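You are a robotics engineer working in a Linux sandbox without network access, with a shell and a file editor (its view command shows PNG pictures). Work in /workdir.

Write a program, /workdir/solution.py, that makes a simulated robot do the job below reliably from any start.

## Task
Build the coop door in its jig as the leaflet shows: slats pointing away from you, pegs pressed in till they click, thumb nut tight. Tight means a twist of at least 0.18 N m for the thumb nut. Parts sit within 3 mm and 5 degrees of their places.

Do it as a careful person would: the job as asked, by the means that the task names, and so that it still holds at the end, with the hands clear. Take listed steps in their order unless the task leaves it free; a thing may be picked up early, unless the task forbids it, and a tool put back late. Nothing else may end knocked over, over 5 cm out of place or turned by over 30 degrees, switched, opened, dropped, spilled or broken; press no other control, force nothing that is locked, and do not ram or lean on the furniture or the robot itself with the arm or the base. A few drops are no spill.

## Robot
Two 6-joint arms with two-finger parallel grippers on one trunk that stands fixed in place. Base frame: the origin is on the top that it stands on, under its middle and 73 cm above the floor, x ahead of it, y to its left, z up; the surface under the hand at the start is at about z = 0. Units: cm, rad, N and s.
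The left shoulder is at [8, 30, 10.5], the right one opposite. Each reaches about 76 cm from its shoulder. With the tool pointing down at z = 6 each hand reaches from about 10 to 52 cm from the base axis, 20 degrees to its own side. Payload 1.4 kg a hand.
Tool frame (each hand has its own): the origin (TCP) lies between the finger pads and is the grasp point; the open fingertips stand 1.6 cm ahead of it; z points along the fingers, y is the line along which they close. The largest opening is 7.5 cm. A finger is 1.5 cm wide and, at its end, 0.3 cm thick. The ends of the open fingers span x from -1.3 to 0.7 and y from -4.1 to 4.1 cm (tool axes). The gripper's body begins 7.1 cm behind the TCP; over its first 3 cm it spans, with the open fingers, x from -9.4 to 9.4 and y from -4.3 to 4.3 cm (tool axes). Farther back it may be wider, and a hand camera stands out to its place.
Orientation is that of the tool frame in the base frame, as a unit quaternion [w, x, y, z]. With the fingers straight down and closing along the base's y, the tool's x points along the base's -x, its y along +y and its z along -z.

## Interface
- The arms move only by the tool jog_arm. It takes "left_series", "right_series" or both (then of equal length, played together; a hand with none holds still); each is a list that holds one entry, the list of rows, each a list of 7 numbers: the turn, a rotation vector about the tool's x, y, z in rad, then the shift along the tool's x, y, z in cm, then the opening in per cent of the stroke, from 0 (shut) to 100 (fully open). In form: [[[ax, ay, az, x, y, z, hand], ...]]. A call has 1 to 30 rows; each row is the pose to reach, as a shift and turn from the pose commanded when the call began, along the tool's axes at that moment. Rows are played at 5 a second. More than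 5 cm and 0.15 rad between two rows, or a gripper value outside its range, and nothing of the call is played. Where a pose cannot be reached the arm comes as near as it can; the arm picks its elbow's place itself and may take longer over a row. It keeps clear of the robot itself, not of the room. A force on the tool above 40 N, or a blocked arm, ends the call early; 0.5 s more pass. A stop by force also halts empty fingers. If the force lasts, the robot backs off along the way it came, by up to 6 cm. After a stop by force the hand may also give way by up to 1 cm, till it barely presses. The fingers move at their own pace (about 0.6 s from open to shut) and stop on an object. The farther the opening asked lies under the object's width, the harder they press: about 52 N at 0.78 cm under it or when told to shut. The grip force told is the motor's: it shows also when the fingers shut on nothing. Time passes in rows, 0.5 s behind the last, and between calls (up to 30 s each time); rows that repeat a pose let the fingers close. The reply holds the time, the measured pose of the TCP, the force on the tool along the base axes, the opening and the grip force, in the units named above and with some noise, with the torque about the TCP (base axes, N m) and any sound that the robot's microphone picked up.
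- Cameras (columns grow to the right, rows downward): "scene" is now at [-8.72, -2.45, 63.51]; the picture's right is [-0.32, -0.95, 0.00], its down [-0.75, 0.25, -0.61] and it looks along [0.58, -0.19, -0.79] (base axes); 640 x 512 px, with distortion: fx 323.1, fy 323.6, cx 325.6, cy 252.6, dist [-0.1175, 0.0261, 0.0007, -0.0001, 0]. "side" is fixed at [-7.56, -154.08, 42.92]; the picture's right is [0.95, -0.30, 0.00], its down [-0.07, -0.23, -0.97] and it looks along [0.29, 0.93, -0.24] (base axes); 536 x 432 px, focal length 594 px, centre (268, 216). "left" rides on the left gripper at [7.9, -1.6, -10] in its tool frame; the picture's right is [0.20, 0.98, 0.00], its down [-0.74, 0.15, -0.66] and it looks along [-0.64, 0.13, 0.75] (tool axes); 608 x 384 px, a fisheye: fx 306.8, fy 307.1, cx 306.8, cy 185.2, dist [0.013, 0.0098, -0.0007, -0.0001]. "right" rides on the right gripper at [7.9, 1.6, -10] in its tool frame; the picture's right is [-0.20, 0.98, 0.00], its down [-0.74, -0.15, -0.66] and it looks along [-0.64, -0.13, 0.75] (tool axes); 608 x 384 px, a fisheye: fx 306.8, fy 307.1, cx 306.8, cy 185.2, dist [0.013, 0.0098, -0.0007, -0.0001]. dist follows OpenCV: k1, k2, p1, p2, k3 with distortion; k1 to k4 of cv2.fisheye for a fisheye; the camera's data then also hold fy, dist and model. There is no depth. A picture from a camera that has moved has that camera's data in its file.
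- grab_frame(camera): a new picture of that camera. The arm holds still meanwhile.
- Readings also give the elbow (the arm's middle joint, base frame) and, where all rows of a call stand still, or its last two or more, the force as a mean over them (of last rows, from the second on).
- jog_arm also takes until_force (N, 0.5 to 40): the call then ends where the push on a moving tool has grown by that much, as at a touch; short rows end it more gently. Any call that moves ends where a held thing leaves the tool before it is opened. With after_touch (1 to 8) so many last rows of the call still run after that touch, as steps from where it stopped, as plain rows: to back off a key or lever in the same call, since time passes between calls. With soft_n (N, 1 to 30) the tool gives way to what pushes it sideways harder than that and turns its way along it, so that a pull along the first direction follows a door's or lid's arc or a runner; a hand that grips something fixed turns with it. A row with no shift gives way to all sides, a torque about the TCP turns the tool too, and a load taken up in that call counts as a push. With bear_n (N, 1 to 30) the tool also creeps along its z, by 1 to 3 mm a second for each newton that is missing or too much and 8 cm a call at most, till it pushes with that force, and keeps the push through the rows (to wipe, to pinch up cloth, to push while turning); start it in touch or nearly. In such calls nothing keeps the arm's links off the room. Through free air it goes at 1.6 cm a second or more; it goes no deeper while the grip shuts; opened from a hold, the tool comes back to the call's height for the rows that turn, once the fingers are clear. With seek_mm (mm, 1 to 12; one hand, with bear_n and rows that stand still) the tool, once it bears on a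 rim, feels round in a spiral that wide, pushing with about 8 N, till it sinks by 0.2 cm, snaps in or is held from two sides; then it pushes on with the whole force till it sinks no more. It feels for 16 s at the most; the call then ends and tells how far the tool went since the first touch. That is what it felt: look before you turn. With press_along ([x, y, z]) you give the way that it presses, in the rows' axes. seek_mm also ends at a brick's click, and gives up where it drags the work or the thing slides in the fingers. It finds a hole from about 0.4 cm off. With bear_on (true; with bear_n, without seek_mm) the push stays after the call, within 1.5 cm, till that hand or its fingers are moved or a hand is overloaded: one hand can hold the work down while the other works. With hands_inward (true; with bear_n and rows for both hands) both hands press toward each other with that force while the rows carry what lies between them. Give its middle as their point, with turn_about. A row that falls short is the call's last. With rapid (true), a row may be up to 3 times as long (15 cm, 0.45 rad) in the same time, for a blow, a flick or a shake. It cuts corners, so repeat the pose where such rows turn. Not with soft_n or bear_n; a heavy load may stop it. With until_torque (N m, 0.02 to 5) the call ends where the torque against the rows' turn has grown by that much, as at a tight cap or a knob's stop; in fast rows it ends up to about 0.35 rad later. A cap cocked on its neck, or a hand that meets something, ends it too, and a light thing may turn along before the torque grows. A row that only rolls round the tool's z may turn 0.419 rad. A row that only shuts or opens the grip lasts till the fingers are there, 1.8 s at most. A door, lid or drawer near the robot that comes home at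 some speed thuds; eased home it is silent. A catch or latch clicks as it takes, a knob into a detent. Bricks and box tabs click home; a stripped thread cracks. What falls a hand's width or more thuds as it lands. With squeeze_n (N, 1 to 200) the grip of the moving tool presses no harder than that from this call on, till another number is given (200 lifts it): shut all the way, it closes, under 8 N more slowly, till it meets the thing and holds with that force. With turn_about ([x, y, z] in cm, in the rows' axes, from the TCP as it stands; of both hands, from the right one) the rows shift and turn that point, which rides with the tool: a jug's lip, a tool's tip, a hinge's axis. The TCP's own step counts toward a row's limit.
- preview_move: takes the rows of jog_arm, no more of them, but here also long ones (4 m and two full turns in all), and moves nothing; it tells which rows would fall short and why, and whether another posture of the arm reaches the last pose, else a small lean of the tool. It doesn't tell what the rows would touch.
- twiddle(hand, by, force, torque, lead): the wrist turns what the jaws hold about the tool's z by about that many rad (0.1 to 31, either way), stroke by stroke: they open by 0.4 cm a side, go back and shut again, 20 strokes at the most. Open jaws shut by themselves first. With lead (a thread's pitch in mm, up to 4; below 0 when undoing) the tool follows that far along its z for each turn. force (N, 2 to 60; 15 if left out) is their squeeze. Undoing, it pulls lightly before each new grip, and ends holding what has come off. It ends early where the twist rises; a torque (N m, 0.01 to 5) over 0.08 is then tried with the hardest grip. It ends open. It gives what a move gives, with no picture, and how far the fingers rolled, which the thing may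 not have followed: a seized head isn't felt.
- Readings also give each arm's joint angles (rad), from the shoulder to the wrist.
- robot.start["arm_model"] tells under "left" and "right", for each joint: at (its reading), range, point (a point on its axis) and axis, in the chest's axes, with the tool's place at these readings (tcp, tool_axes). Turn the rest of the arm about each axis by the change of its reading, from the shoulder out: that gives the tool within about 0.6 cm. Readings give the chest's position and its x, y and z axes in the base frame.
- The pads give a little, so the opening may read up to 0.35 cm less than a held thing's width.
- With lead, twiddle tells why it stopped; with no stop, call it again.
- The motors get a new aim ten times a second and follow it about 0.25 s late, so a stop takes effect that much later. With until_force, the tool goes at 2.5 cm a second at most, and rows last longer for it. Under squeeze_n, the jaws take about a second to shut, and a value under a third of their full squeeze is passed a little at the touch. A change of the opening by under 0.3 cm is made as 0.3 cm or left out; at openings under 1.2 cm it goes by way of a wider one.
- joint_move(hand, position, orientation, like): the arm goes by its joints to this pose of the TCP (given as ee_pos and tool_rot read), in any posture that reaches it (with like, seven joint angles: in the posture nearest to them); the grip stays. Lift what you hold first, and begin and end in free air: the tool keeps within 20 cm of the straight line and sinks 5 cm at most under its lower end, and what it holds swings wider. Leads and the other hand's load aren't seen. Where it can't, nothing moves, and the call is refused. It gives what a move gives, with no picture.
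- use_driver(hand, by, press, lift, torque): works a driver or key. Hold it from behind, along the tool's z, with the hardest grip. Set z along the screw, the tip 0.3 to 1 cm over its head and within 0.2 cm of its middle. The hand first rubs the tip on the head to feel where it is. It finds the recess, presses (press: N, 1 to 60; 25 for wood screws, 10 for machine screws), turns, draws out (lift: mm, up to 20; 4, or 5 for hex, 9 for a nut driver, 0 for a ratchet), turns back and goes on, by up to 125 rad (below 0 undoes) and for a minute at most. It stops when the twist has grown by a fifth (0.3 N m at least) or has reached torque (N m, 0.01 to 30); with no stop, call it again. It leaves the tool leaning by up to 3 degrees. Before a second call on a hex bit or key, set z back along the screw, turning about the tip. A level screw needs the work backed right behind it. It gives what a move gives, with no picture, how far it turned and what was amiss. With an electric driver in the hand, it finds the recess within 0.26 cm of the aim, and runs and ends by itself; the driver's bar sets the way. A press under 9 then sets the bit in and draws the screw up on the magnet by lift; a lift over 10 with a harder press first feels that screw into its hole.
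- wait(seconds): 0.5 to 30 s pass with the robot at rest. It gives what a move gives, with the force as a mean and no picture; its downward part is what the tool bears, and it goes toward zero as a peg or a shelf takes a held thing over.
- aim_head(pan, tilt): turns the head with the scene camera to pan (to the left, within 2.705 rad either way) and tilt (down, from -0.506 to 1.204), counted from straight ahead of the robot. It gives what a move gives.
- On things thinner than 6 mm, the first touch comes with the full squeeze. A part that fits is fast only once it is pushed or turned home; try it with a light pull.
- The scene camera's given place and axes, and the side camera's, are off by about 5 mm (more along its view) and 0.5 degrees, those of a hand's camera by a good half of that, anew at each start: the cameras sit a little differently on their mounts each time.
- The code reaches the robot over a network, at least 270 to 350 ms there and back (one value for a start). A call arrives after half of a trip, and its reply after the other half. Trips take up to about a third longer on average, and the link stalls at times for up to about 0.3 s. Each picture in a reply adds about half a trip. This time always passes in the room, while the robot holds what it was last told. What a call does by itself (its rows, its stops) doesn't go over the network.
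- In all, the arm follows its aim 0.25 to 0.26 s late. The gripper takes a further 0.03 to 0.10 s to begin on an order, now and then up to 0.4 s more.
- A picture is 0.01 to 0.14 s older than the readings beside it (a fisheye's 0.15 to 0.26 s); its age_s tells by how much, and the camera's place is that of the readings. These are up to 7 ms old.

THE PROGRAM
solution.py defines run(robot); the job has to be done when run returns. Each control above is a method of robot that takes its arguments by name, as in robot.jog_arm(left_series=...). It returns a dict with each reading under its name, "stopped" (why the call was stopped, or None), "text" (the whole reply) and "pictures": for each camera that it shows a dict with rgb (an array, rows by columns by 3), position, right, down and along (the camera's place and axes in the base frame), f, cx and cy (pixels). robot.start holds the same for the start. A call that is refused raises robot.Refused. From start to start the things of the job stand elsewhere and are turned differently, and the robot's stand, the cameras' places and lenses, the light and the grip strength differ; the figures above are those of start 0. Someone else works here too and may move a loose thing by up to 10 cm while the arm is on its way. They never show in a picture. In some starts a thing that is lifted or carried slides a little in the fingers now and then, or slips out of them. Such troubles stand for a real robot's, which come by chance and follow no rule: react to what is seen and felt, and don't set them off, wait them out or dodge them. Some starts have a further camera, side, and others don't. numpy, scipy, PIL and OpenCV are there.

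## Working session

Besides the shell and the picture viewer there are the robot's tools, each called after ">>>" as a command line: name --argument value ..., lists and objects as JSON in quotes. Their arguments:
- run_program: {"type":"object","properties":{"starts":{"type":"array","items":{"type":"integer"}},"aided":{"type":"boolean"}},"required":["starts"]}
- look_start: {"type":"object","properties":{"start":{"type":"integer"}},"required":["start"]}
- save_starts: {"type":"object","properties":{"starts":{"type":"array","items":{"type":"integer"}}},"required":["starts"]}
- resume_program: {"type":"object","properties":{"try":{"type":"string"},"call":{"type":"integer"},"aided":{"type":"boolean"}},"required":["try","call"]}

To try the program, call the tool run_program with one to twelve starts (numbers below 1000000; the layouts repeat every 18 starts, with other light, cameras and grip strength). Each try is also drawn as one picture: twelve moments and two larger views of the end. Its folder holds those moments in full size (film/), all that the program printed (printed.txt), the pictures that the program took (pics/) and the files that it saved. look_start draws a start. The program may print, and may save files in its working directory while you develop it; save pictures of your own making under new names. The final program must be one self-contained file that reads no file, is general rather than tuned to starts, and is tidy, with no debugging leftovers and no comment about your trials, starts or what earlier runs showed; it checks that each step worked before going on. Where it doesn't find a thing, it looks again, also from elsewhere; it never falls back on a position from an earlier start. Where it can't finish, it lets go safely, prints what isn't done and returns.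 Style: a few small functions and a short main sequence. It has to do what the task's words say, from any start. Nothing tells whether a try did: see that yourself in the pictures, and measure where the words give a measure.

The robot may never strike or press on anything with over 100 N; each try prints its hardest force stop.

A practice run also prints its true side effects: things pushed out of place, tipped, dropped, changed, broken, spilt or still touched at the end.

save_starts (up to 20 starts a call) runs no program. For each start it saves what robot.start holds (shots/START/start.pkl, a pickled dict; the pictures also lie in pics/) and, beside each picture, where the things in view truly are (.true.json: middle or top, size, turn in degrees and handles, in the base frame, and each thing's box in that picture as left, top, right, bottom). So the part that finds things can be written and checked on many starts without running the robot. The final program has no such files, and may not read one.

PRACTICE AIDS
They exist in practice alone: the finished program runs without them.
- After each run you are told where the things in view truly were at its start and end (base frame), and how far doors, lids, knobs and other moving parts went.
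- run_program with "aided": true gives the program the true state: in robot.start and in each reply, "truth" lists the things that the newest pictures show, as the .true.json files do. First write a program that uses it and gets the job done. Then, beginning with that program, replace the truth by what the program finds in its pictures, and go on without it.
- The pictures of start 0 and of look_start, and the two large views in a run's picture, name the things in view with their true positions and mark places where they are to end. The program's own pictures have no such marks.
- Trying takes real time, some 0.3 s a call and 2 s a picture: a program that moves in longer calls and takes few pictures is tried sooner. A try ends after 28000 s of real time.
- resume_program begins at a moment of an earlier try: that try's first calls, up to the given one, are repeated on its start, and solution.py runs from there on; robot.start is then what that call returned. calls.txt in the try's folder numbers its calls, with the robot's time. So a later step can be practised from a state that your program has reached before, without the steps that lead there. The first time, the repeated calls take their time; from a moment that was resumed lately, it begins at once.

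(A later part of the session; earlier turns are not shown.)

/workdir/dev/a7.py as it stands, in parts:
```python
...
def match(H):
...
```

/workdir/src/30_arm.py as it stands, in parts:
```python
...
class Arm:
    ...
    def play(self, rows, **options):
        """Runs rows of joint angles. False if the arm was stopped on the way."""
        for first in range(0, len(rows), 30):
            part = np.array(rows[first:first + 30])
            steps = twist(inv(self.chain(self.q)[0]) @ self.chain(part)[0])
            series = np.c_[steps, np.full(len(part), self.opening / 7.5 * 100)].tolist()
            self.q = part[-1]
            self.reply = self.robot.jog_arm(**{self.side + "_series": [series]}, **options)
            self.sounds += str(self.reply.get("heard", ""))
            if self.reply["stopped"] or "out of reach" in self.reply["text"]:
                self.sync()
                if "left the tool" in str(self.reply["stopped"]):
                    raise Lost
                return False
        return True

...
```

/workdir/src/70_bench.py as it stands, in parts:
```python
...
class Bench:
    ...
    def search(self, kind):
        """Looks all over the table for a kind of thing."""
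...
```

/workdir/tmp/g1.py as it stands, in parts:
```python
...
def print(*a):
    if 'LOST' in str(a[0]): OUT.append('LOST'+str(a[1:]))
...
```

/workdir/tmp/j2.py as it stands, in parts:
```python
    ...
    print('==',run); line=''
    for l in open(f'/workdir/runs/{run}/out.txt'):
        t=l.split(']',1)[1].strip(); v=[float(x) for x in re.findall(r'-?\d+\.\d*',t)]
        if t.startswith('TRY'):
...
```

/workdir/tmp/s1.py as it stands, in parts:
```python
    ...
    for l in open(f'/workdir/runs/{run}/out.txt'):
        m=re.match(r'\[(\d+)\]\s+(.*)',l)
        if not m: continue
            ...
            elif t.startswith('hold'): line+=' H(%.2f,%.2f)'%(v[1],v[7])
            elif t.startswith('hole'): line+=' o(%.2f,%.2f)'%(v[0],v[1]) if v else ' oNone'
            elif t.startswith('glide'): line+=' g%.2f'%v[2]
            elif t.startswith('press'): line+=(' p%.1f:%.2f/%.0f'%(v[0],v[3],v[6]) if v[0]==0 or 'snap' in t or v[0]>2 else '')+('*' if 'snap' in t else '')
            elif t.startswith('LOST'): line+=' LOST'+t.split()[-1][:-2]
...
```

```bash
cd /workdir && cat > tmp/s2.py <<'E'
import sys,re
# compact summary: s2.py PATTERN RUN...
pat=sys.argv[1]
for run in sys.argv[2:]:
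    line=''; on=False; out=[]
    for l in open(f'/workdir/runs/{run}/out.txt'):
        m=re.match(r'\[(\d+)\]\s+(.*)',l)
        if not m: continue
        c,t=m.groups()
        if t.startswith('STEP'):
            if line: out.append(line)
            on=bool(re.search(pat,t)); line=(run.split('start')[1]+' '+c+' '+t[5:]+':') if on else ''
        elif on:
            v=[float(x) for x in re.findall(r'-?\d+\.\d*',t)]
            if t.startswith('take'): line+=' T%s(%.0f,%.0f,z%.1f,w%.1f)'%(c,v[0],v[1],v[5],v[6])
            elif t.startswith('hold'): line+=' H(%.2f,p%.0f,%.2f,%.2f)'%(v[1],v[3],v[5],v[7])
            elif t.startswith('hole'): line+=' o(%.2f,%.2f)'%(v[0],v[1]) if v else ' oNone'
            elif t.startswith('glide'): line+=' g%.2f'%v[2]
            elif t.startswith('press'): line+=(' p%.1f:%.2f/%.0f'%(v[0],v[3],v[6]) if v[0]<0 and v[0]>-0.2 or 'snap' in t or v[0]>2 or v[3]<-0.6 or abs(v[1])+abs(v[2])>0.6 else '')+('*' if 'snap' in t else '')
            elif t.startswith('inspect'): line+=' I('+re.sub(r"[' ]","",t.split('[')[1][:-2])+' y%.1f %.2f %.2f %.2f)'%tuple(v[-4:])
            elif t.startswith('LOST'): line+=' LOST'+c+t.split()[-1][:-2]
            elif t.startswith('TROUBLE'): line+=' TROUBLE'
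            elif 'stopped' in t: line+=' STOP'+c+('slip' if 'left the' in t else '')
    if line: out.append(line)
    for l in out: print(l[:620])
E
python3 tmp/s2.py brace $(cd runs; ls -d 022*)
```

```text
18 79 brace: T94(36,-44,z-0.1,w3.1) H(0.98,p0,0.42,0.15) g0.05 g0.03 g0.84 LOST103fit_brace T113(37,-44,z-0.1,w3.1) H(1.00,p0,0.55,0.19) g0.08 g0.70 g1.23 LOST122fit_brace T132(37,-44,z-0.0,w3.1) H(0.90,p0,0.48,0.15) g0.10 g0.09 g0.88 LOST141fit_brace T151(38,-44,z-0.1,w3.1) H(0.90,p0,0.53,0.16) g-0.02 g0.75 g1.22 LOST160fit_brace T174(37,-44,z-0.1,w3.1) H(0.90,p0,0.53,0.16) g0.04 g0.02 g0.89 LOST183fit_brace T193(37,-44,z0.0,w3.1) H(0.96,p0,0.75,0.17) g0.13 g0.08 g0.84 LOST202fit_brace TROUBLE
20 79 brace: T86(48,-43,z0.0,w3.1) H(0.53,p0,-0.52,0.08) STOP89slip LOST89play TROUBLE
21 79 brace: T91(29,-41,z0.1,w3.1) H(1.00,p0,-0.44,0.09) g0.09 g0.02 g0.86 LOST100fit_brace T111(31,-42,z0.0,w3.1) H(1.00,p0,0.00,0.10) g0.12 g-0.09 g0.10 I(0.87,0.57 y0.2 0.07 0.05 0.00)
22 79 brace: T91(38,-43,z-0.0,w3.1) H(0.91,p0,0.35,0.07) g0.17 g0.04 g0.88 LOST100fit_brace T112(17,-11,z0.0,w3.1) H(0.91,p0,-0.22,0.11) g0.21 g0.02 g0.89 LOST121fit_brace T133(17,-11,z0.0,w3.1) H(0.86,p0,0.24,0.14) g0.11 g0.08 g0.89 LOST142fit_brace T154(17,-11,z-0.0,w3.1) H(0.89,p0,0.28,0.13) g0.04 g-0.04 g0.81 LOST163fit_brace T175(17,-11,z0.1,w3.1) H(0.94,p0,0.15,0.15) g0.12 g0.06 g0.90 LOST184fit_brace T196(17,-11,z-0.0,w3.1) H(0.96,p0,0.04,0.07) g0.15 g0.04 g0.88 LOST205fit_brace TROUBLE
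24 79 brace: T88(53,-48,z-0.2,w3.1) H(0.86,p0,0.14,0.12) g0.14 g0.04 g0.92 LOST96fit_brace T107(11,1,z0.1,w3.1) H(1.00,p0,-0.22,0.13) g0.14 g-0.03 g0.83 LOST117fit_brace T128(11,0,z-0.0,w3.1) H(0.90,p0,-0.25,0.11) g0.12 g-0.03 g0.84 LOST137fit_brace T148(11,1,z0.0,w3.1) H(0.98,p0,-0.60,0.12) g0.19 g-0.02 g0.85 LOST157fit_brace T168(11,1,z0.0,w3.1) H(1.00,p0,-0.40,0.13) g0.10 g-0.06 g0.09 I(0.80,0.49 y0.2 0.14 0.03 0.00)
25 79 brace: T85(38,-43,z-0.1,w3.1) H(0.32,p0,-0.25,0.06) LOST88pick T94(38,-43,z0.0,w3.1) H(0.48,p0,-0.75,0.06) g0.04 g0.02 g0.89 LOST102fit_brace T112(47,-41,z0.1,w3.1) H(1.00,p0,-0.60,0.08) g0.05 g-0.08 g0.07 I(0.76,0.54 y0.1 0.12 -0.00 0.00)
26 79 brace: TROUBLE
28 79 brace: T91(38,-43,z0.1,w3.1) H(0.98,p0,-0.18,0.09) g0.07 g0.05 g0.84 LOST99fit_brace T110(13,-3,z-0.0,w3.1) H(0.87,p0,-0.10,0.11) g0.05 g-0.03 g0.77 LOST120fit_brace T131(13,-3,z-0.1,w3.1) H(0.95,p0,0.12,0.13) g0.09 g0.17 g0.88 LOST141fit_brace T152(13,-3,z0.0,w3.1) H(0.96,p0,-0.15,0.14) g0.08 g-0.02 g0.88 LOST162fit_brace T173(13,-3,z-0.0,w3.1) H(0.83,p0,0.07,0.12) g0.17 g0.08 g0.75 LOST183fit_brace T194(13,-3,z0.0,w3.1) H(0.78,p0,0.01,0.12) g0.06 g0.12 g0.92 LOST203fit_brace TROUBLE
29 79 brace: T85(30,-43,z0.0,w3.1) H(0.91,p0,-0.50,0.09) g0.09 g-0.03 g0.09 I(0.63,0.48 y0.1 0.12 0.03 0.00)
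32 79 brace: T85(42,-44,z0.1,w3.1) H(1.00,p0,-0.52,0.14) g0.05 g0.03 g0.10 I(0.82,0.62 y0.1 0.07 0.01 0.00)
34 79 brace: T86(50,-45,z0.1,w3.1) H(0.98,p0,-0.13,0.06) g-0.09 g-0.02 g0.84 LOST94fit_brace T105(13,-3,z0.0,w3.1) H(0.96,p0,-0.11,0.14) g0.11 g0.10 g0.94 LOST114fit_brace T125(13,-3,z0.1,w3.1) H(0.95,p0,-0.19,0.11) g0.03 g-0.03 g0.87 LOST135fit_brace T147(13,-3,z0.1,w3.1) H(0.95,p0,-0.24,0.14) g0.02 g0.11 g0.96 LOST156fit_brace T167(13,-3,z0.0,w3.1) H(0.96,p0,0.05,0.15) g0.08 g-0.01 g0.83 LOST177fit_brace T188(13,-3,z-0.0,w3.1) H(0.96,p0,0.16,0.13) g0.09 g-0.04 g0.84 LOST198fit_brace TROUBLE
35 79 brace: T86(55,-50,z0.2,w3.1) H(0.40,p-0,-0.03,0.08) LOST89pick T96(55,-50,z-0.0,w3.1) H(0.28,p-0,0.00,0.05) LOST99pick T105(55,-50,z-0.1,w3.1) H(0.28,p-0,-0.04,0.05) LOST108pick LOST115pick T121(55,-50,z0.1,w3.1) H(0.28,p-0,0.79,0.17) LOST124pick T130(55,-50,z0.2,w3.1) H(0.40,p-0,0.23,0.04) LOST133pick TROUBLE
```

```bash
cd /workdir && ls && wc -l src/*.py && cat src/10_geo.py src/15_things.py src/20_view.py
```

```text
__pycache__
dev
pics
runs
shots
solution.py
src
start0
tmp
   79 src/10_geo.py
   62 src/15_things.py
   78 src/20_view.py
   29 src/25_hand.py
  176 src/30_arm.py
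  126 src/40_calib.py
  176 src/50_find.py
  157 src/60_plan.py
  179 src/70_bench.py
  141 src/75_carry.py
  206 src/80_steps.py
   39 src/90_main.py
 1448 total
"""Builds the coop door in its jig: brace, four slats, eight pegs, turn button, thumb nut.

Lengths are in cm, headings and tilts in degrees, poses are 4 x 4 matrices in the base frame.
"""
import cv2
import numpy as np
from scipy import ndimage
from scipy.optimize import least_squares
from scipy.spatial.transform import Rotation

inv, norm = np.linalg.inv, np.linalg.norm


class Trouble(Exception):
    """A step can't be finished."""


class Lost(Exception):
    """A step has to begin anew: its part has left the hand or won't go in, or the arm's way is barred."""


# ---------------------------------------------------------------- geometry

def pose(shift=(0, 0, 0), turn=(0, 0, 0)):
    """Pose (or array of poses) from a shift and a rotation vector."""
    shift, turn = np.broadcast_arrays(np.asarray(shift, float), np.asarray(turn, float))
    M = np.zeros(shift.shape[:-1] + (4, 4))
    M[..., :3, :3] = Rotation.from_rotvec(turn.reshape(-1, 3).copy()).as_matrix().reshape(M[..., :3, :3].shape)
    M[..., :3, 3], M[..., 3, 3] = shift, 1
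    return M


def from_axes(axes, place):
    u, _, vt = np.linalg.svd(np.transpose(axes))
    M = pose(place)
    M[:3, :3] = u @ vt
    return M


def twist(M):
    """Rotation vector and shift of a pose, as six numbers."""
    return np.concatenate([Rotation.from_matrix(M[..., :3, :3]).as_rotvec(), M[..., :3, 3]], -1)


def about(axis, degrees):
    return pose(turn=np.radians(degrees)[..., None] * np.eye(3)[axis])


def flat(x, y, z=0.0, yaw=0.0):
    return pose(np.stack(np.broadcast_arrays(x, y, z), -1)) @ about(2, np.asarray(yaw, float))


def tool(x, y, z, yaw=0.0, tilt=0.0):
    """Tool pose. Yaw is the heading from the hand's camera to its fingers; tilt swings them that way."""
    return flat(x, y, z, yaw) @ about(1, 180.0 - np.asarray(tilt, float))


def up(height):
    return flat(0, 0, height)


def carry(M, points):
    """Points moved by a pose (or by each of an array of poses)."""
    return np.asarray(points, float) @ np.swapaxes(M[..., :3, :3], -1, -2) + M[..., None, :3, 3]


def heading(M):
    return np.degrees(np.arctan2(M[..., 1, 0], M[..., 0, 0]))


def wrap(degrees, period=360):
    return (degrees + period / 2) % period - period / 2


def combos(*values):
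    """Every combination of the values, as one flat array for each."""
    return [a.ravel().astype(float) for a in np.meshgrid(*values, indexing="ij")]


# ---------------------------------------------------------------- the things, each in its own axes as it lies

def prism(outline, low, high):
    return np.array([[x, y, z] for z in (low, high) for x, y in outline], float)


def box(xs, ys, zs):
    return np.array([[x, y, z] for x in xs for y in ys for z in zs], float)


def circle(radius, corners=16):
    return radius * np.stack([f(np.arange(corners) * 2 * np.pi / corners) for f in (np.cos, np.sin)], 1)


def ramp(value, none, full):
    return np.clip((value - none) / (full - none), 0, 1)


class Kind:
    """A kind of thing: its convex pieces, its holes, and its tones beyond the table's (typical ones, and a test)."""

    def __init__(self, name, pieces, tones, likeness, period=180, holes=()):
        self.name, self.pieces, self.likeness, self.period = name, pieces, likeness, period
        self.tones, self.holes = np.array(tones, np.float32), np.reshape(holes, (-1, 3))
        self.points = np.concatenate(pieces)
        self.length, self.width, self.height = np.ptp(self.points, axis=0)
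        self.sure = 0.78 if name == 'peg' else 0.55


TABLE, WALL = np.array([[-4, -79], [74, 42]]), 44.5
FRAME_TOP, SLAT_THICK, BLOCK_TOP, NUT_THICK = 3.4, 1.2, 2.2, 1.6
DOOR_TOP, BRACE_SEAT, BOSS_TOP, STUD_TOP = FRAME_TOP + SLAT_THICK, 1.8, 4.7, 7.4
GROOVES = 6.2 * (np.arange(4) - 1.5)
HOLES = np.array([[x, y, FRAME_TOP] for x in (9.5, -9.5) for y in GROOVES])
STUD = (0, -14)
JIG = [box((-13.8, 13.8), (-18.3, 18.3), (0, 3)), box((-16.7, -13), (-18.3, 18.3), (0, 1.3)),
       box((-15.7, -14), (-14.5, 14.5), (0, 4.3)), box((-11.5, 11.5), (-16, 16), (0, 3.7)),
       box((-7, 7), (13, 16.6), (0, 4.8)), box((-1.3, 1.3), (-15.3, -12.7), (0, BOSS_TOP)),
       box((-0.3, 0.3), (-14.3, -13.7), (0, STUD_TOP))]
LEAFLET, LEAFLET_LEAN = box((0, 8), (-21.3, 21.3), (0, 30)), 25.0

# An upright peg has its tip at the origin. A lying one rests on its head's rim and on its shank, tip ahead.
UPRIGHT_PEG = [np.r_[prism(circle(0.79), 2.6, 3.6), prism(circle(0.6), 3.79, 3.8)],
               np.r_[prism(circle(0.4), 0.6, 2.6), prism(circle(0.22), 0, 0.01)]]
PEG_LYING = flat(1.87, 0, 0.29) @ about(1, -79.0)

BRACE = Kind("brace", [prism([(-14.05, 0), (-13.05, 1.6), (11.5, 1.6), (14.05, 0), (13.05, -1.6), (-11.5, -1.6)], 0, 1.6)], (0, 0, 0.08),
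             lambda light, red, yellow: ramp(yellow - red, 0.02, 0.06) * ramp(yellow, 0.34, 0.26) * ramp(red, -0.25, -0.15))
SLAT = Kind("slat", [prism([(-14, -2.4), (-14, 2.4), (11.76, 2.4), (14.16, 0), (11.76, -2.4)], 0, SLAT_THICK)], (0, 0.08, 0.47),
            lambda light, red, yellow: ramp(yellow - abs(red), 0.17, 0.3), 360, [(-9.5, 0, SLAT_THICK), (9.5, 0, SLAT_THICK)])
PEG = Kind("peg", [carry(PEG_LYING, piece) for piece in UPRIGHT_PEG], (0, 0.115, 0.06),
           lambda light, red, yellow: ramp(red, 0.04, 0.09) * ramp(red, 0.34, 0.26) * ramp(yellow, 0.3, 0.2), 360)
BUTTON = Kind("turn button", [box((-3.4, 3.4), (-1, 1), (0, 1.2))], (0, -0.7, 0.14),
              lambda light, red, yellow: ramp(red, -0.25, -0.4), 180, [(0, 0, 1.2)])
NUT = Kind("thumb nut", [prism(circle(1.4, 8), 0.4, NUT_THICK), prism(circle(0.6, 8), 0, 0.4)], (-0.7, -0.11, -0.19),
           lambda light, red, yellow: np.maximum(ramp(red + yellow + 0.1 * light, -0.17, -0.24), ramp(light, -0.9, -1.25))
           * ramp(red, -0.5, -0.35), 45, [(0, 0, NUT_THICK)])
BLOCK = Kind("peg block", [box((-7.7, 7.7), (-4.25, 4.25), (0, BLOCK_TOP))], (0, -0.04, -0.09),
             lambda light, red, yellow: ramp(red + yellow, -0.04, -0.09) * ramp(red + yellow, -0.28, -0.2))
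KINDS = [BRACE, SLAT, PEG, BUTTON, NUT, BLOCK]


# ---------------------------------------------------------------- pictures

class View:
    """A picture with its lens and pose. Its tones are brightness, red/green and green/blue, all as logs."""

    def __init__(self, picture):
        self.rgb = np.asarray(picture["rgb"], np.float32)
        self.pose = from_axes([picture["right"], picture["down"], picture["along"]], picture["position"])
        self.focal = np.array([picture["f"], picture.get("fy", picture["f"])])
        self.centre = np.array([picture["cx"], picture["cy"]])
        self.dist = np.r_[picture.get("dist", []), np.zeros(5)]
        self.fisheye = picture.get("model") == "fisheye"
        logs = np.log(cv2.GaussianBlur(self.rgb, (0, 0), 0.7) + 4)
        self.tones = np.dstack([logs.mean(2), logs[..., 0] - logs[..., 1], logs[..., 1] - logs[..., 2]])
        self.clear = np.ones(self.rgb.shape[:2], np.float32)

    def bend(self, d):
        """The lens' distortion of ideal picture coordinates."""
        k, r2 = self.dist, (d * d).sum(-1, keepdims=True)
        if self.fisheye:
            return d * (1 + r2 * (k[0] + r2 * (k[1] + r2 * (k[2] + r2 * k[3]))))
        p, r2 = k[[3, 2]], np.minimum(r2, 3)
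        return d * (1 + r2 * (k[0] + r2 * (k[1] + r2 * k[4])) + 2 * (d @ p)[..., None]) + p * r2

    def project(self, local):
        """Pixels of points given in the camera's own axes."""
        side = np.maximum(norm(local[..., :2], axis=-1), 1e-9)
        scale = np.arctan2(side, local[..., 2]) / side if self.fisheye else 1 / np.maximum(local[..., 2], 1e-3)
        return self.bend(local[..., :2] * scale[..., None]) * self.focal + self.centre

    def pixel(self, points):
        return self.project((np.asarray(points, float) - self.pose[:3, 3]) @ self.pose[:3, :3])

    def ray(self, pixels):
        """Directions of pixels in the camera's own axes."""
        seen = (np.asarray(pixels, float) - self.centre) / self.focal
        d = seen.copy()
        for _ in range(20):
            d += seen - self.bend(d)
        r = np.maximum(norm(d, axis=-1, keepdims=True), 1e-9)
        angle = r if self.fisheye else np.arctan(r)
        return np.concatenate([d / r * np.sin(angle), np.cos(angle)], -1)

    def ground(self, pixels, height):
        """Where the pixels' rays meet a level plane."""
        way = self.ray(pixels) @ self.pose[:3, :3].T
        return self.pose[:3, 3] + way * ((height - self.pose[2, 3]) / np.minimum(way[..., 2], -0.05))[..., None]

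    def sample(self, pixels):
        """Tones at a 2-d array of pixels, and whether each is in clear view."""
        u, v = np.moveaxis(pixels, -1, 0).astype(np.float32)
        return (cv2.remap(self.tones, u, v, cv2.INTER_LINEAR, borderMode=cv2.BORDER_REPLICATE),
                cv2.remap(self.clear, u, v, cv2.INTER_LINEAR) > 0.99)

    def plan(self, low, high, height, step):
        """The view from above of a level rectangle: its points, tones and clear part (rows run along x)."""
        x, y = np.meshgrid(*[np.arange(a, b, step) for a, b in zip(low[:2], high[:2])], indexing="ij")
        points = np.dstack([x, y, np.full_like(x, height)])
        return (points, *self.sample(self.pixel(points)))

    def balance(self, tone):
        """Makes the tones count from the table's: its given colour, and its brightness in this picture."""
        self.tones -= tone
        _, tones, clear = self.plan(*TABLE, 0, 0.7)
        plain = clear & (np.abs(tones[..., 1:]).max(-1) < 0.03)
        self.tones[..., 0] -= np.median(tones[plain, 0] if plain.sum() > 50 else self.tones[..., 0])

    def hide(self, points, margin=2):
        """Marks what lies behind the convex hull of these points as out of view."""
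        points = np.asarray(points)
        local = carry(inv(self.pose), (points[:, None] + np.linspace(0, 1, 5)[:, None, None, None] * (points - points[:, None])).reshape(-1, 3))
        local = local[local[:, 2] > (0.05 if self.fisheye else 0.4) * norm(local, axis=1)]
        if len(local):
            hull = cv2.convexHull(np.int32(self.project(local)))
            cv2.fillConvexPoly(self.clear, hull, 0)
            cv2.polylines(self.clear, [hull], True, 0, 2 * margin)
```

```bash
cd /workdir && cat src/25_hand.py src/30_arm.py src/40_calib.py
```

```text
# ---------------------------------------------------------------- the hand's shape, in the tool frame

# Cuts through a finger: z, and there its ends along x and its thickness.
FINGER = np.array([[1.6, -0.3, 0.7, 0.25], [0.8, -0.95, 0.7, 0.35], [0, -1.5, 0.7, 0.47], [-1.3, -2.4, 0.7, 0.72],
                   [-2.4, -3.6, 0.7, 1.15], [-3.5, -5.5, 0.7, 1.6], [-4.3, -7.3, 0.7, 1.9], [-5.2, -9.4, 0.7, 2.3],
                   [-7, -9.4, 0.7, 2.4]])
PAD = np.array([0.15, 0, 1.12])      # the middle of the pads' ends
# Balls (middle, radius) round the gripper's body and its camera's stalk.
BODY = np.array([[-4.4, 0, -10.5, 4.5], [-4.4, 0, -15, 3.8], [-0.5, 0, -9.5, 3], [-7, 0, -9, 3], [4, 0, -10.7, 1.8]])


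def finger_points(opening, across=2):
    """Points on both fingers, by finger and cut."""
    return np.array([[[[x, side * (opening / 2 + y), z] for x in np.linspace(back, front, across) for y in (0, thick)]
                      for z, back, front, thick in FINGER] for side in (-1, 1)])


def hide_hand(view, hand, opening):
    for finger in finger_points(opening):
        for cuts in (finger[:4], finger[3:]):
            view.hide(carry(hand, cuts.reshape(-1, 3)))
    view.clear[int(0.8 * len(view.clear)):] = 0


def pinch(x, y, z, yaw=0.0, tilt=0.0):
    """The tool pose that has the pads' ends at this point."""
    return tool(x, y, z, yaw, tilt) @ pose(-PAD)


# ---------------------------------------------------------------- arms

JOINTS = [0, 1, 3, 4, 5, 6]
FRICTION = np.array([2.5, 4, 3, 7, 7, 10]) * 1e-3      # how far each joint trails its aim, rad
SHAKE = np.r_[np.repeat(np.linspace(2.2, 0.6, 8) * np.resize([1, -1], 8), 2), 0, 0]
# What an arm's readings are off by, as typical sizes: joint zeros, sag per N m, stand, camera mount, play.
ZEROS, SAG, STAND, MOUNT, PLAY = (slice(i, i + 6) for i in range(0, 30, 6))
SPREAD = np.r_[0.012, 0.02, 0.02, 0.04, 0.04, 0.05, 1e-6, 0.001, 0.001, 0.01, 0.01, 0.005, 2, 2, 0.8, 0.015, 0.015, 1e-6,
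               [0.25] * 3, [0.005] * 3, [1e-6] * 3, [0.002] * 3]


class Arm:
    """One arm, driven in true poses by way of its fitted errors."""

    def __init__(self, robot, side):
        self.robot, self.side, self.reply = robot, side, robot.start
        model, chest = robot.start["arm_model"][side], np.array(robot.start["chest position"])
        self.zero, self.limits = np.array(model["at"])[JOINTS], np.array(model["range"])[JOINTS].T
        self.points, self.axes = np.array(model["point"])[JOINTS] + chest, np.array(model["axis"])[JOINTS]
        self.axes /= norm(self.axes, axis=1, keepdims=True)
        self.home = from_axes(model["tool_axes"], model["tcp"] + chest)
        self.base = self.points[0]
        self.lens = View(robot.start["pictures"][side])
        self.mount = inv(self.reading()) @ self.lens.pose
        hide_hand(self.lens, self.reading(), 7.5)
        self.errors = np.zeros(len(SPREAD))
        self.q = self.joints(self.reading(), self.zero)      # the joint angles last aimed at
        self.opening, self.tone, self.sounds = 7.5, None, ""
        self.barred = np.zeros((0, 6))      # joint angles at which it was stopped in free air

    def read(self, name):
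        return self.reply[f"{self.side}_{name}"]

    def reading(self):
        return pose(self.read("ee_pos"), Rotation.from_quat(np.roll(self.read("tool_rot"), -1)).as_rotvec())

    def chain(self, q):
        """Tool pose, joint places and joint axes of the ideal arm."""
        M, places, axes = np.eye(4), [], []
        for i, (point, axis) in enumerate(zip(self.points, self.axes)):
            link = pose(turn=(q[..., i] - self.zero[i])[..., None] * axis)
            link[..., :3, 3] = point - link[..., :3, :3] @ point
            M = M @ link
            places.append(M[..., :3, :3] @ point + M[..., :3, 3])
            axes.append(M[..., :3, :3] @ axis)
        return M @ self.home, np.stack(places, -2), np.stack(axes, -2)

    def joints(self, goal, q, rounds=4):
        """Joint angles that bring the ideal arm nearest to the goal, starting from q."""
        q = np.broadcast_to(q, goal.shape[:-2] + (6,))
        for _ in range(rounds):
            M, places, axes = self.chain(q)
            turn = np.cross(M[..., :3, :3], goal[..., :3, :3], axis=-2).sum(-1) / 2
            miss = np.concatenate([goal[..., :3, 3] - M[..., :3, 3], 20 * turn], -1)
            rates = np.concatenate([np.cross(axes, M[..., None, :3, 3] - places), 20 * axes], -1)
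            step = np.linalg.solve(rates @ np.swapaxes(rates, -1, -2) + 0.2 * np.eye(6), rates @ miss[..., None])[..., 0]
            step /= np.maximum(1, np.abs(step).max(-1, keepdims=True) / 0.5)
            q = np.clip(q + step, self.limits[0] + 0.03, self.limits[1] - 0.03)
        return q

    def weight(self, q):
        """The torque of the arm's own weight at each joint, N m."""
        M, places, axes = self.chain(q)
        lumps = [(1, 1.3, places[..., 1:3, :].mean(-2)), (2, 0.9, places[..., 2:4, :].mean(-2)),
                 (3, 0.47, places[..., 4, :]), (4, 0.37, places[..., 5, :]), (5, 0.75, carry(M, [[-2, 0, -9]])[..., 0, :])]
        return sum((np.arange(6) <= last) * (axes * np.cross(at[..., None, :] - places, [0, 0, -0.098 * mass])).sum(-1)
                   for last, mass, at in lumps)

    def stand(self, errors):
        return pose(self.base + errors[STAND][:3], errors[STAND][3:]) @ pose(-self.base)

    def true(self, q, errors=None, weight=None):
        """Where the tool really is at these joint readings."""
        errors = self.errors if errors is None else errors
        weight = self.weight(q) if weight is None else weight
        return self.stand(errors) @ self.chain(q + errors[ZEROS] + errors[SAG] * weight + errors[PLAY] * np.tanh(weight / 0.05))[0]

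    def eye(self, errors=None):
        """The hand camera's pose in the tool frame."""
        errors = self.errors if errors is None else errors
        return self.mount @ pose(errors[MOUNT][:3], errors[MOUNT][3:])

    def solve(self, goal, q=None):
        """Joint readings that truly bring the tool to the goal, and whether they do."""
        if q is None:
            way = goal[..., :2, 3] - 18 * goal[..., :2, 2] - self.base[:2]
            bearing = np.arctan2(way[..., 1], way[..., 0])
            roll = np.radians(wrap(np.degrees(bearing - np.arctan2(-goal[..., 0, 1], goal[..., 1, 1]))))
            mirror = self.axes[0, 2]
            q = np.stack(np.broadcast_arrays(mirror * bearing, 0.4, 1.3, 0.9, 1.57, mirror * np.clip(roll, -1.9, 1.9)), -1)
        for rounds in (6, 6, 3):
            q = self.joints(goal @ inv(self.true(q)) @ self.chain(q)[0], q, rounds)
        return q, np.abs((self.true(q) - goal) * [20, 20, 20, 1]).max((-1, -2)) < 0.03

    def aim(self):
        """The true pose last aimed at."""
        return self.true(self.q)

    def where(self):
        """The true pose by the last reading."""
        return self.true(self.joints(self.reading(), self.q))

    def play(self, rows, **options):
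        """Runs rows of joint angles. False if the arm was stopped on the way."""
        for first in range(0, len(rows), 30):
            part = np.array(rows[first:first + 30])
            steps = twist(inv(self.chain(self.q)[0]) @ self.chain(part)[0])
            series = np.c_[steps, np.full(len(part), self.opening / 7.5 * 100)].tolist()
            self.q = part[-1]
            self.reply = self.robot.jog_arm(**{self.side + "_series": [series]}, **options)
            self.sounds += str(self.reply.get("heard", ""))
            if self.reply["stopped"] or "out of reach" in self.reply["text"]:
                self.sync()
                if "left the tool" in str(self.reply["stopped"]):
                    raise Lost
                return False
        return True

    def sync(self, share=1.0):
        """Draws the joint angles last aimed at toward those that are read."""
        self.q = self.q + share * (self.joints(self.reading(), self.q, 8) - self.q)

    def rows(self, waypoints, pace):
        """Rows from the present aim through joint waypoints, at most pace cm apart."""
        rows = [self.q]
        for q in waypoints:
            step = np.diff(self.chain(np.linspace(rows[-1], q, 9))[0], axis=0)
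            need = max(norm(step[:, :3, 3], axis=1).max() / pace, norm(step[:, :3, :3], axis=(1, 2)).max() / 0.17)
            rows += list(np.linspace(rows[-1], q, int(8 * need) + 2)[1:])
        return rows[1:]

    def shake(self, q, size=1.0):
        """Rows that rock the joints about q, less and less, so that friction leaves them there."""
        return list(q + size * SHAKE[:, None] * FRICTION * [1, 1, -1, 1, 1, 1])

    def follow(self, waypoints, pace=3.0, settle=False):
        """Goes through joint waypoints in free air."""
        rows = self.rows(waypoints, pace)
        if not self.play(rows + (self.shake(rows[-1]) if settle else rows[-1:])):
            return False
        if settle:
            self.sync(0.6)
        return True

    def line(self, goal):
        """Joint waypoints of the straight way to the goal."""
        begin = self.aim()
        whole = twist(inv(begin) @ goal)
        parts = np.linspace(0, 1, int(max(norm(whole[3:]) / 3, norm(whole[:3]) / 0.12)) + 2)[1:, None]
        return list(self.solve(begin @ pose(parts * whole[3:], parts * whole[:3]), self.q)[0])

    def move(self, goal, pace=3.0, settle=False):
        return self.follow(self.line(goal), pace, settle)

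    def settle(self, goal, pace=1.5, within=0.1):
        """Comes to rest at the goal, in free air. Returns how far off it is."""
        for _ in range(2):
            self.move(goal, pace, True)
            off = norm((self.where() - goal)[:3, 3])
            if not within < off < 0.6:
                break
        return off

    def grip(self, opening, **options):
        self.opening = opening
        self.play([self.q] * 5, **options)
        return self.read("gripper_width")

    def snap(self):
        """A picture of the hand's camera, with its true pose and the joint readings that go with it."""
        view = View(self.robot.grab_frame(camera=self.side)["pictures"][self.side])
        view.q = self.joints(view.pose @ inv(self.mount), self.q)
        view.pose = self.true(view.q) @ self.eye()
        return view


# ---------------------------------------------------------------- measuring the arms' errors

FINGERTIPS = np.array([[0.6, -3.92, 1.45], [0.6, 3.92, 1.45]])


def table_tone(view):
    """The commonest colour on the table top."""
    _, tones, clear = view.plan(*TABLE, 0, 0.7)
    bins = np.arange(0.04, 0.45, 0.005)
    count = ndimage.gaussian_filter(np.histogram2d(*tones[clear][:, 1:].T, bins=[bins, bins])[0], 3, mode="constant")
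    return np.r_[0, bins[list(np.unravel_index(count.argmax(), count.shape))]].astype(np.float32)


def surface_height(ring):
    """The height of the surface with these tones, or None if it is no plain, known one."""
    light, red, yellow = np.median(ring, 0)
    if (np.ptp(np.percentile(ring, [4, 96], axis=0), axis=0) > [0.45, 0.2, 0.3]).any():
        return None
    for height, fits in ((FRAME_TOP, red > 0.3), (SLAT_THICK, yellow > 0.3 and 0 < red < 0.2),
                         (BLOCK_TOP, -0.08 < red < -0.02 and -0.14 < yellow < -0.05 and light > -0.3),
                         (0.0, max(abs(red), abs(yellow)) < 0.05)):
        if fits:
            return height


def find_dots(view, middle, reach=24, step=0.08):
    """Holes and knots: their pixels, and the heights of the surfaces they lie in."""
    points, tones, clear = view.plan(middle - reach, middle + reach, middle[2], step)
    eye = view.pose[:3, 3]
    clear &= norm(points[..., :2] - eye[:2], axis=2) < 1.9 * (eye[2] - middle[2])
    light = np.ascontiguousarray(tones[..., 0])
    depth = cv2.morphologyEx(light, cv2.MORPH_BLACKHAT, np.ones((int(1.6 / step) | 1,) * 2, np.uint8))
    labels = ndimage.label((depth > 0.3) & (depth > 0.45 * ndimage.maximum_filter(depth, int(0.9 / step))))[0]
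    dots, pad = [], int(0.5 / step)
    for number, box in enumerate(ndimage.find_objects(labels), 1):
        sizes = [(s.stop - s.start) * step for s in box]
        box = tuple(slice(max(s.start - pad, 0), s.stop + pad) for s in box)
        if not (0.25 < min(sizes) and max(sizes) < min(1.4, 1.5 * min(sizes)) and clear[box].all()):
            continue
        away = ndimage.distance_transform_edt(labels[box] != number) * step
        ring = tones[box][(away > 0.25) & (away < 0.45)]
        height = surface_height(ring) if depth[box][away == 0].max() > 0.45 else None
        if height is not None:
            dark = np.clip(1 - np.exp(light[box] - np.median(ring[:, 0])) - 0.15, 0, 0.4) * (away < 0.2)
            if dark.any():
                dots.append([*view.pixel((points[box] * dark[..., None]).sum((0, 1)) / dark.sum()), height])
    return np.reshape(dots, (-1, 3))


def match_dots(seen, known, reach, near):
    """For each seen dot the index of the known one (or -1), after the common shift that pairs the most."""
    if not len(seen):
        return np.zeros(0, int)
    gaps = (known - seen[:, None]) * [1, 1, 50]
    shifts = np.r_[np.zeros((1, 3)), gaps[norm(gaps, axis=2) < reach]]
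    misses = norm(gaps - shifts[:, None, None], axis=3)
    best = misses[(np.minimum(misses.min(2), near).sum(1) + 0.15 * norm(shifts, axis=1)).argmin()]
    return np.where(best.min(1) < near, best.argmin(1), -1)


def find_fingertips(arm, views):
    """The pixels of the open fingers' ends, from what stays dark in all the views."""
    light = np.percentile([view.rgb.mean(2) for view in views], 75, axis=0)
    tips = []
    for u, v in views[0].project(carry(inv(arm.mount), FINGERTIPS)).astype(int):
        patch = cv2.resize(light[v - 22:v + 23, u - 22:u + 23], None, fx=5, fy=5, interpolation=cv2.INTER_CUBIC)
        labels = ndimage.label(patch < (np.median(patch[:25]) + np.percentile(patch[-25:], 10)) / 2)[0]
        rows, columns = np.nonzero(labels == np.bincount(labels[labels > 0]).argmax())
        tips.append([u - 22.4 + columns[rows < rows.min() + 10].mean() / 5, v - 22.4 + rows.min() / 5])
    return np.array(tips)


def fit_errors(arm, views, sights, marks, anchors, tips):
    """Fits the arm's errors so that all sights (view, mark, pixel) of each mark agree. Returns the misses in pixels.

    The first marks are also drawn to their anchors (x, y, doubt).
    """
    which, mark, pixels = sights[:, 0].astype(int), sights[:, 1].astype(int), sights[:, 2:]
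    q, lens = np.array([view.q for view in views]), views[0]
    weight, rays, seen, trust = arm.weight(q), lens.ray(pixels), np.unique(mark), np.ones(len(sights))
    tied = seen[seen < len(anchors)]

    def misses(errors):
        eyes = (arm.true(q, errors, weight) @ arm.eye(errors))[which]
        way = np.einsum("nij,nj->ni", eyes[:, :3, :3], rays)
        far = (marks[mark, 2] - eyes[:, 2, 3]) / way[:, 2]
        share = trust / far ** 4
        for axis in (0, 1):
            spots = eyes[:, axis, 3] + far * way[:, axis]
            marks[seen, axis] = np.bincount(mark, share * spots)[seen] / np.bincount(mark, share)[seen]
        return lens.project(np.einsum("nji,nj->ni", eyes[:, :3, :3], marks[mark] - eyes[:, :3, 3])) - pixels

    def residuals(x):
        dots = misses(x * SPREAD) * np.sqrt(trust)[:, None]
        ties = (marks[tied, :2] - anchors[tied, :2]) / anchors[tied, 2:] * np.sqrt(np.minimum(np.bincount(mark, trust)[tied], 1))[:, None]
        fingers = lens.project(carry(inv(arm.eye(x * SPREAD)), FINGERTIPS)) - tips
        return np.r_[dots.ravel() / 0.7, ties.ravel(), fingers.ravel() / 0.7, x]

    for scale in (6, 2, 1.2):
        arm.errors = SPREAD * least_squares(residuals, arm.errors / SPREAD, max_nfev=3).x
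        trust = 1 / (1 + (norm(misses(arm.errors), axis=1) / scale) ** 2)
    return norm(misses(arm.errors), axis=1)


def calibrate(arm, views, holes, doubt):
    """Fits the arm's errors to the dots in its views, taking them in one by one. The first ones show the known holes."""
    marks, sights, tips = holes.copy(), np.zeros((0, 4)), find_fingertips(arm, views)
    anchors, misses = np.c_[holes[:, :2], np.full(len(holes), doubt)], np.zeros(0)
    for number, view in enumerate(views):
        view.pose = arm.true(view.q) @ arm.eye()
        dots = find_dots(view, view.ground(view.centre - [0, 70], SLAT_THICK))
        dots = dots[(dots[:, 2] != FRAME_TOP) | (holes[0, 2] == FRAME_TOP)]
        seen = view.ground(dots[:, :2], dots[:, 2])
        pairs = match_dots(seen, marks, *((5.0, 1.7) if len(sights) < 8 else (2.0, 0.8 + doubt)))
        for dot, place, mark in zip(dots, seen, pairs):
            if mark < 0 and dot[2] != FRAME_TOP:
                mark, marks = len(marks), np.r_[marks, [place]]
            if mark >= 0:
                sights = np.r_[sights, [[number, mark, *dot[:2]]]]
        if len(sights) > 2:
            misses = fit_errors(arm, views, sights, marks, anchors, tips)
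    for view in views:
        view.pose = arm.true(view.q) @ arm.eye()
    print('   calib', arm.side, len(misses), np.percentile(misses, [50, 90]), np.degrees(arm.errors[:6]), arm.errors[12:15])      # DEV
```

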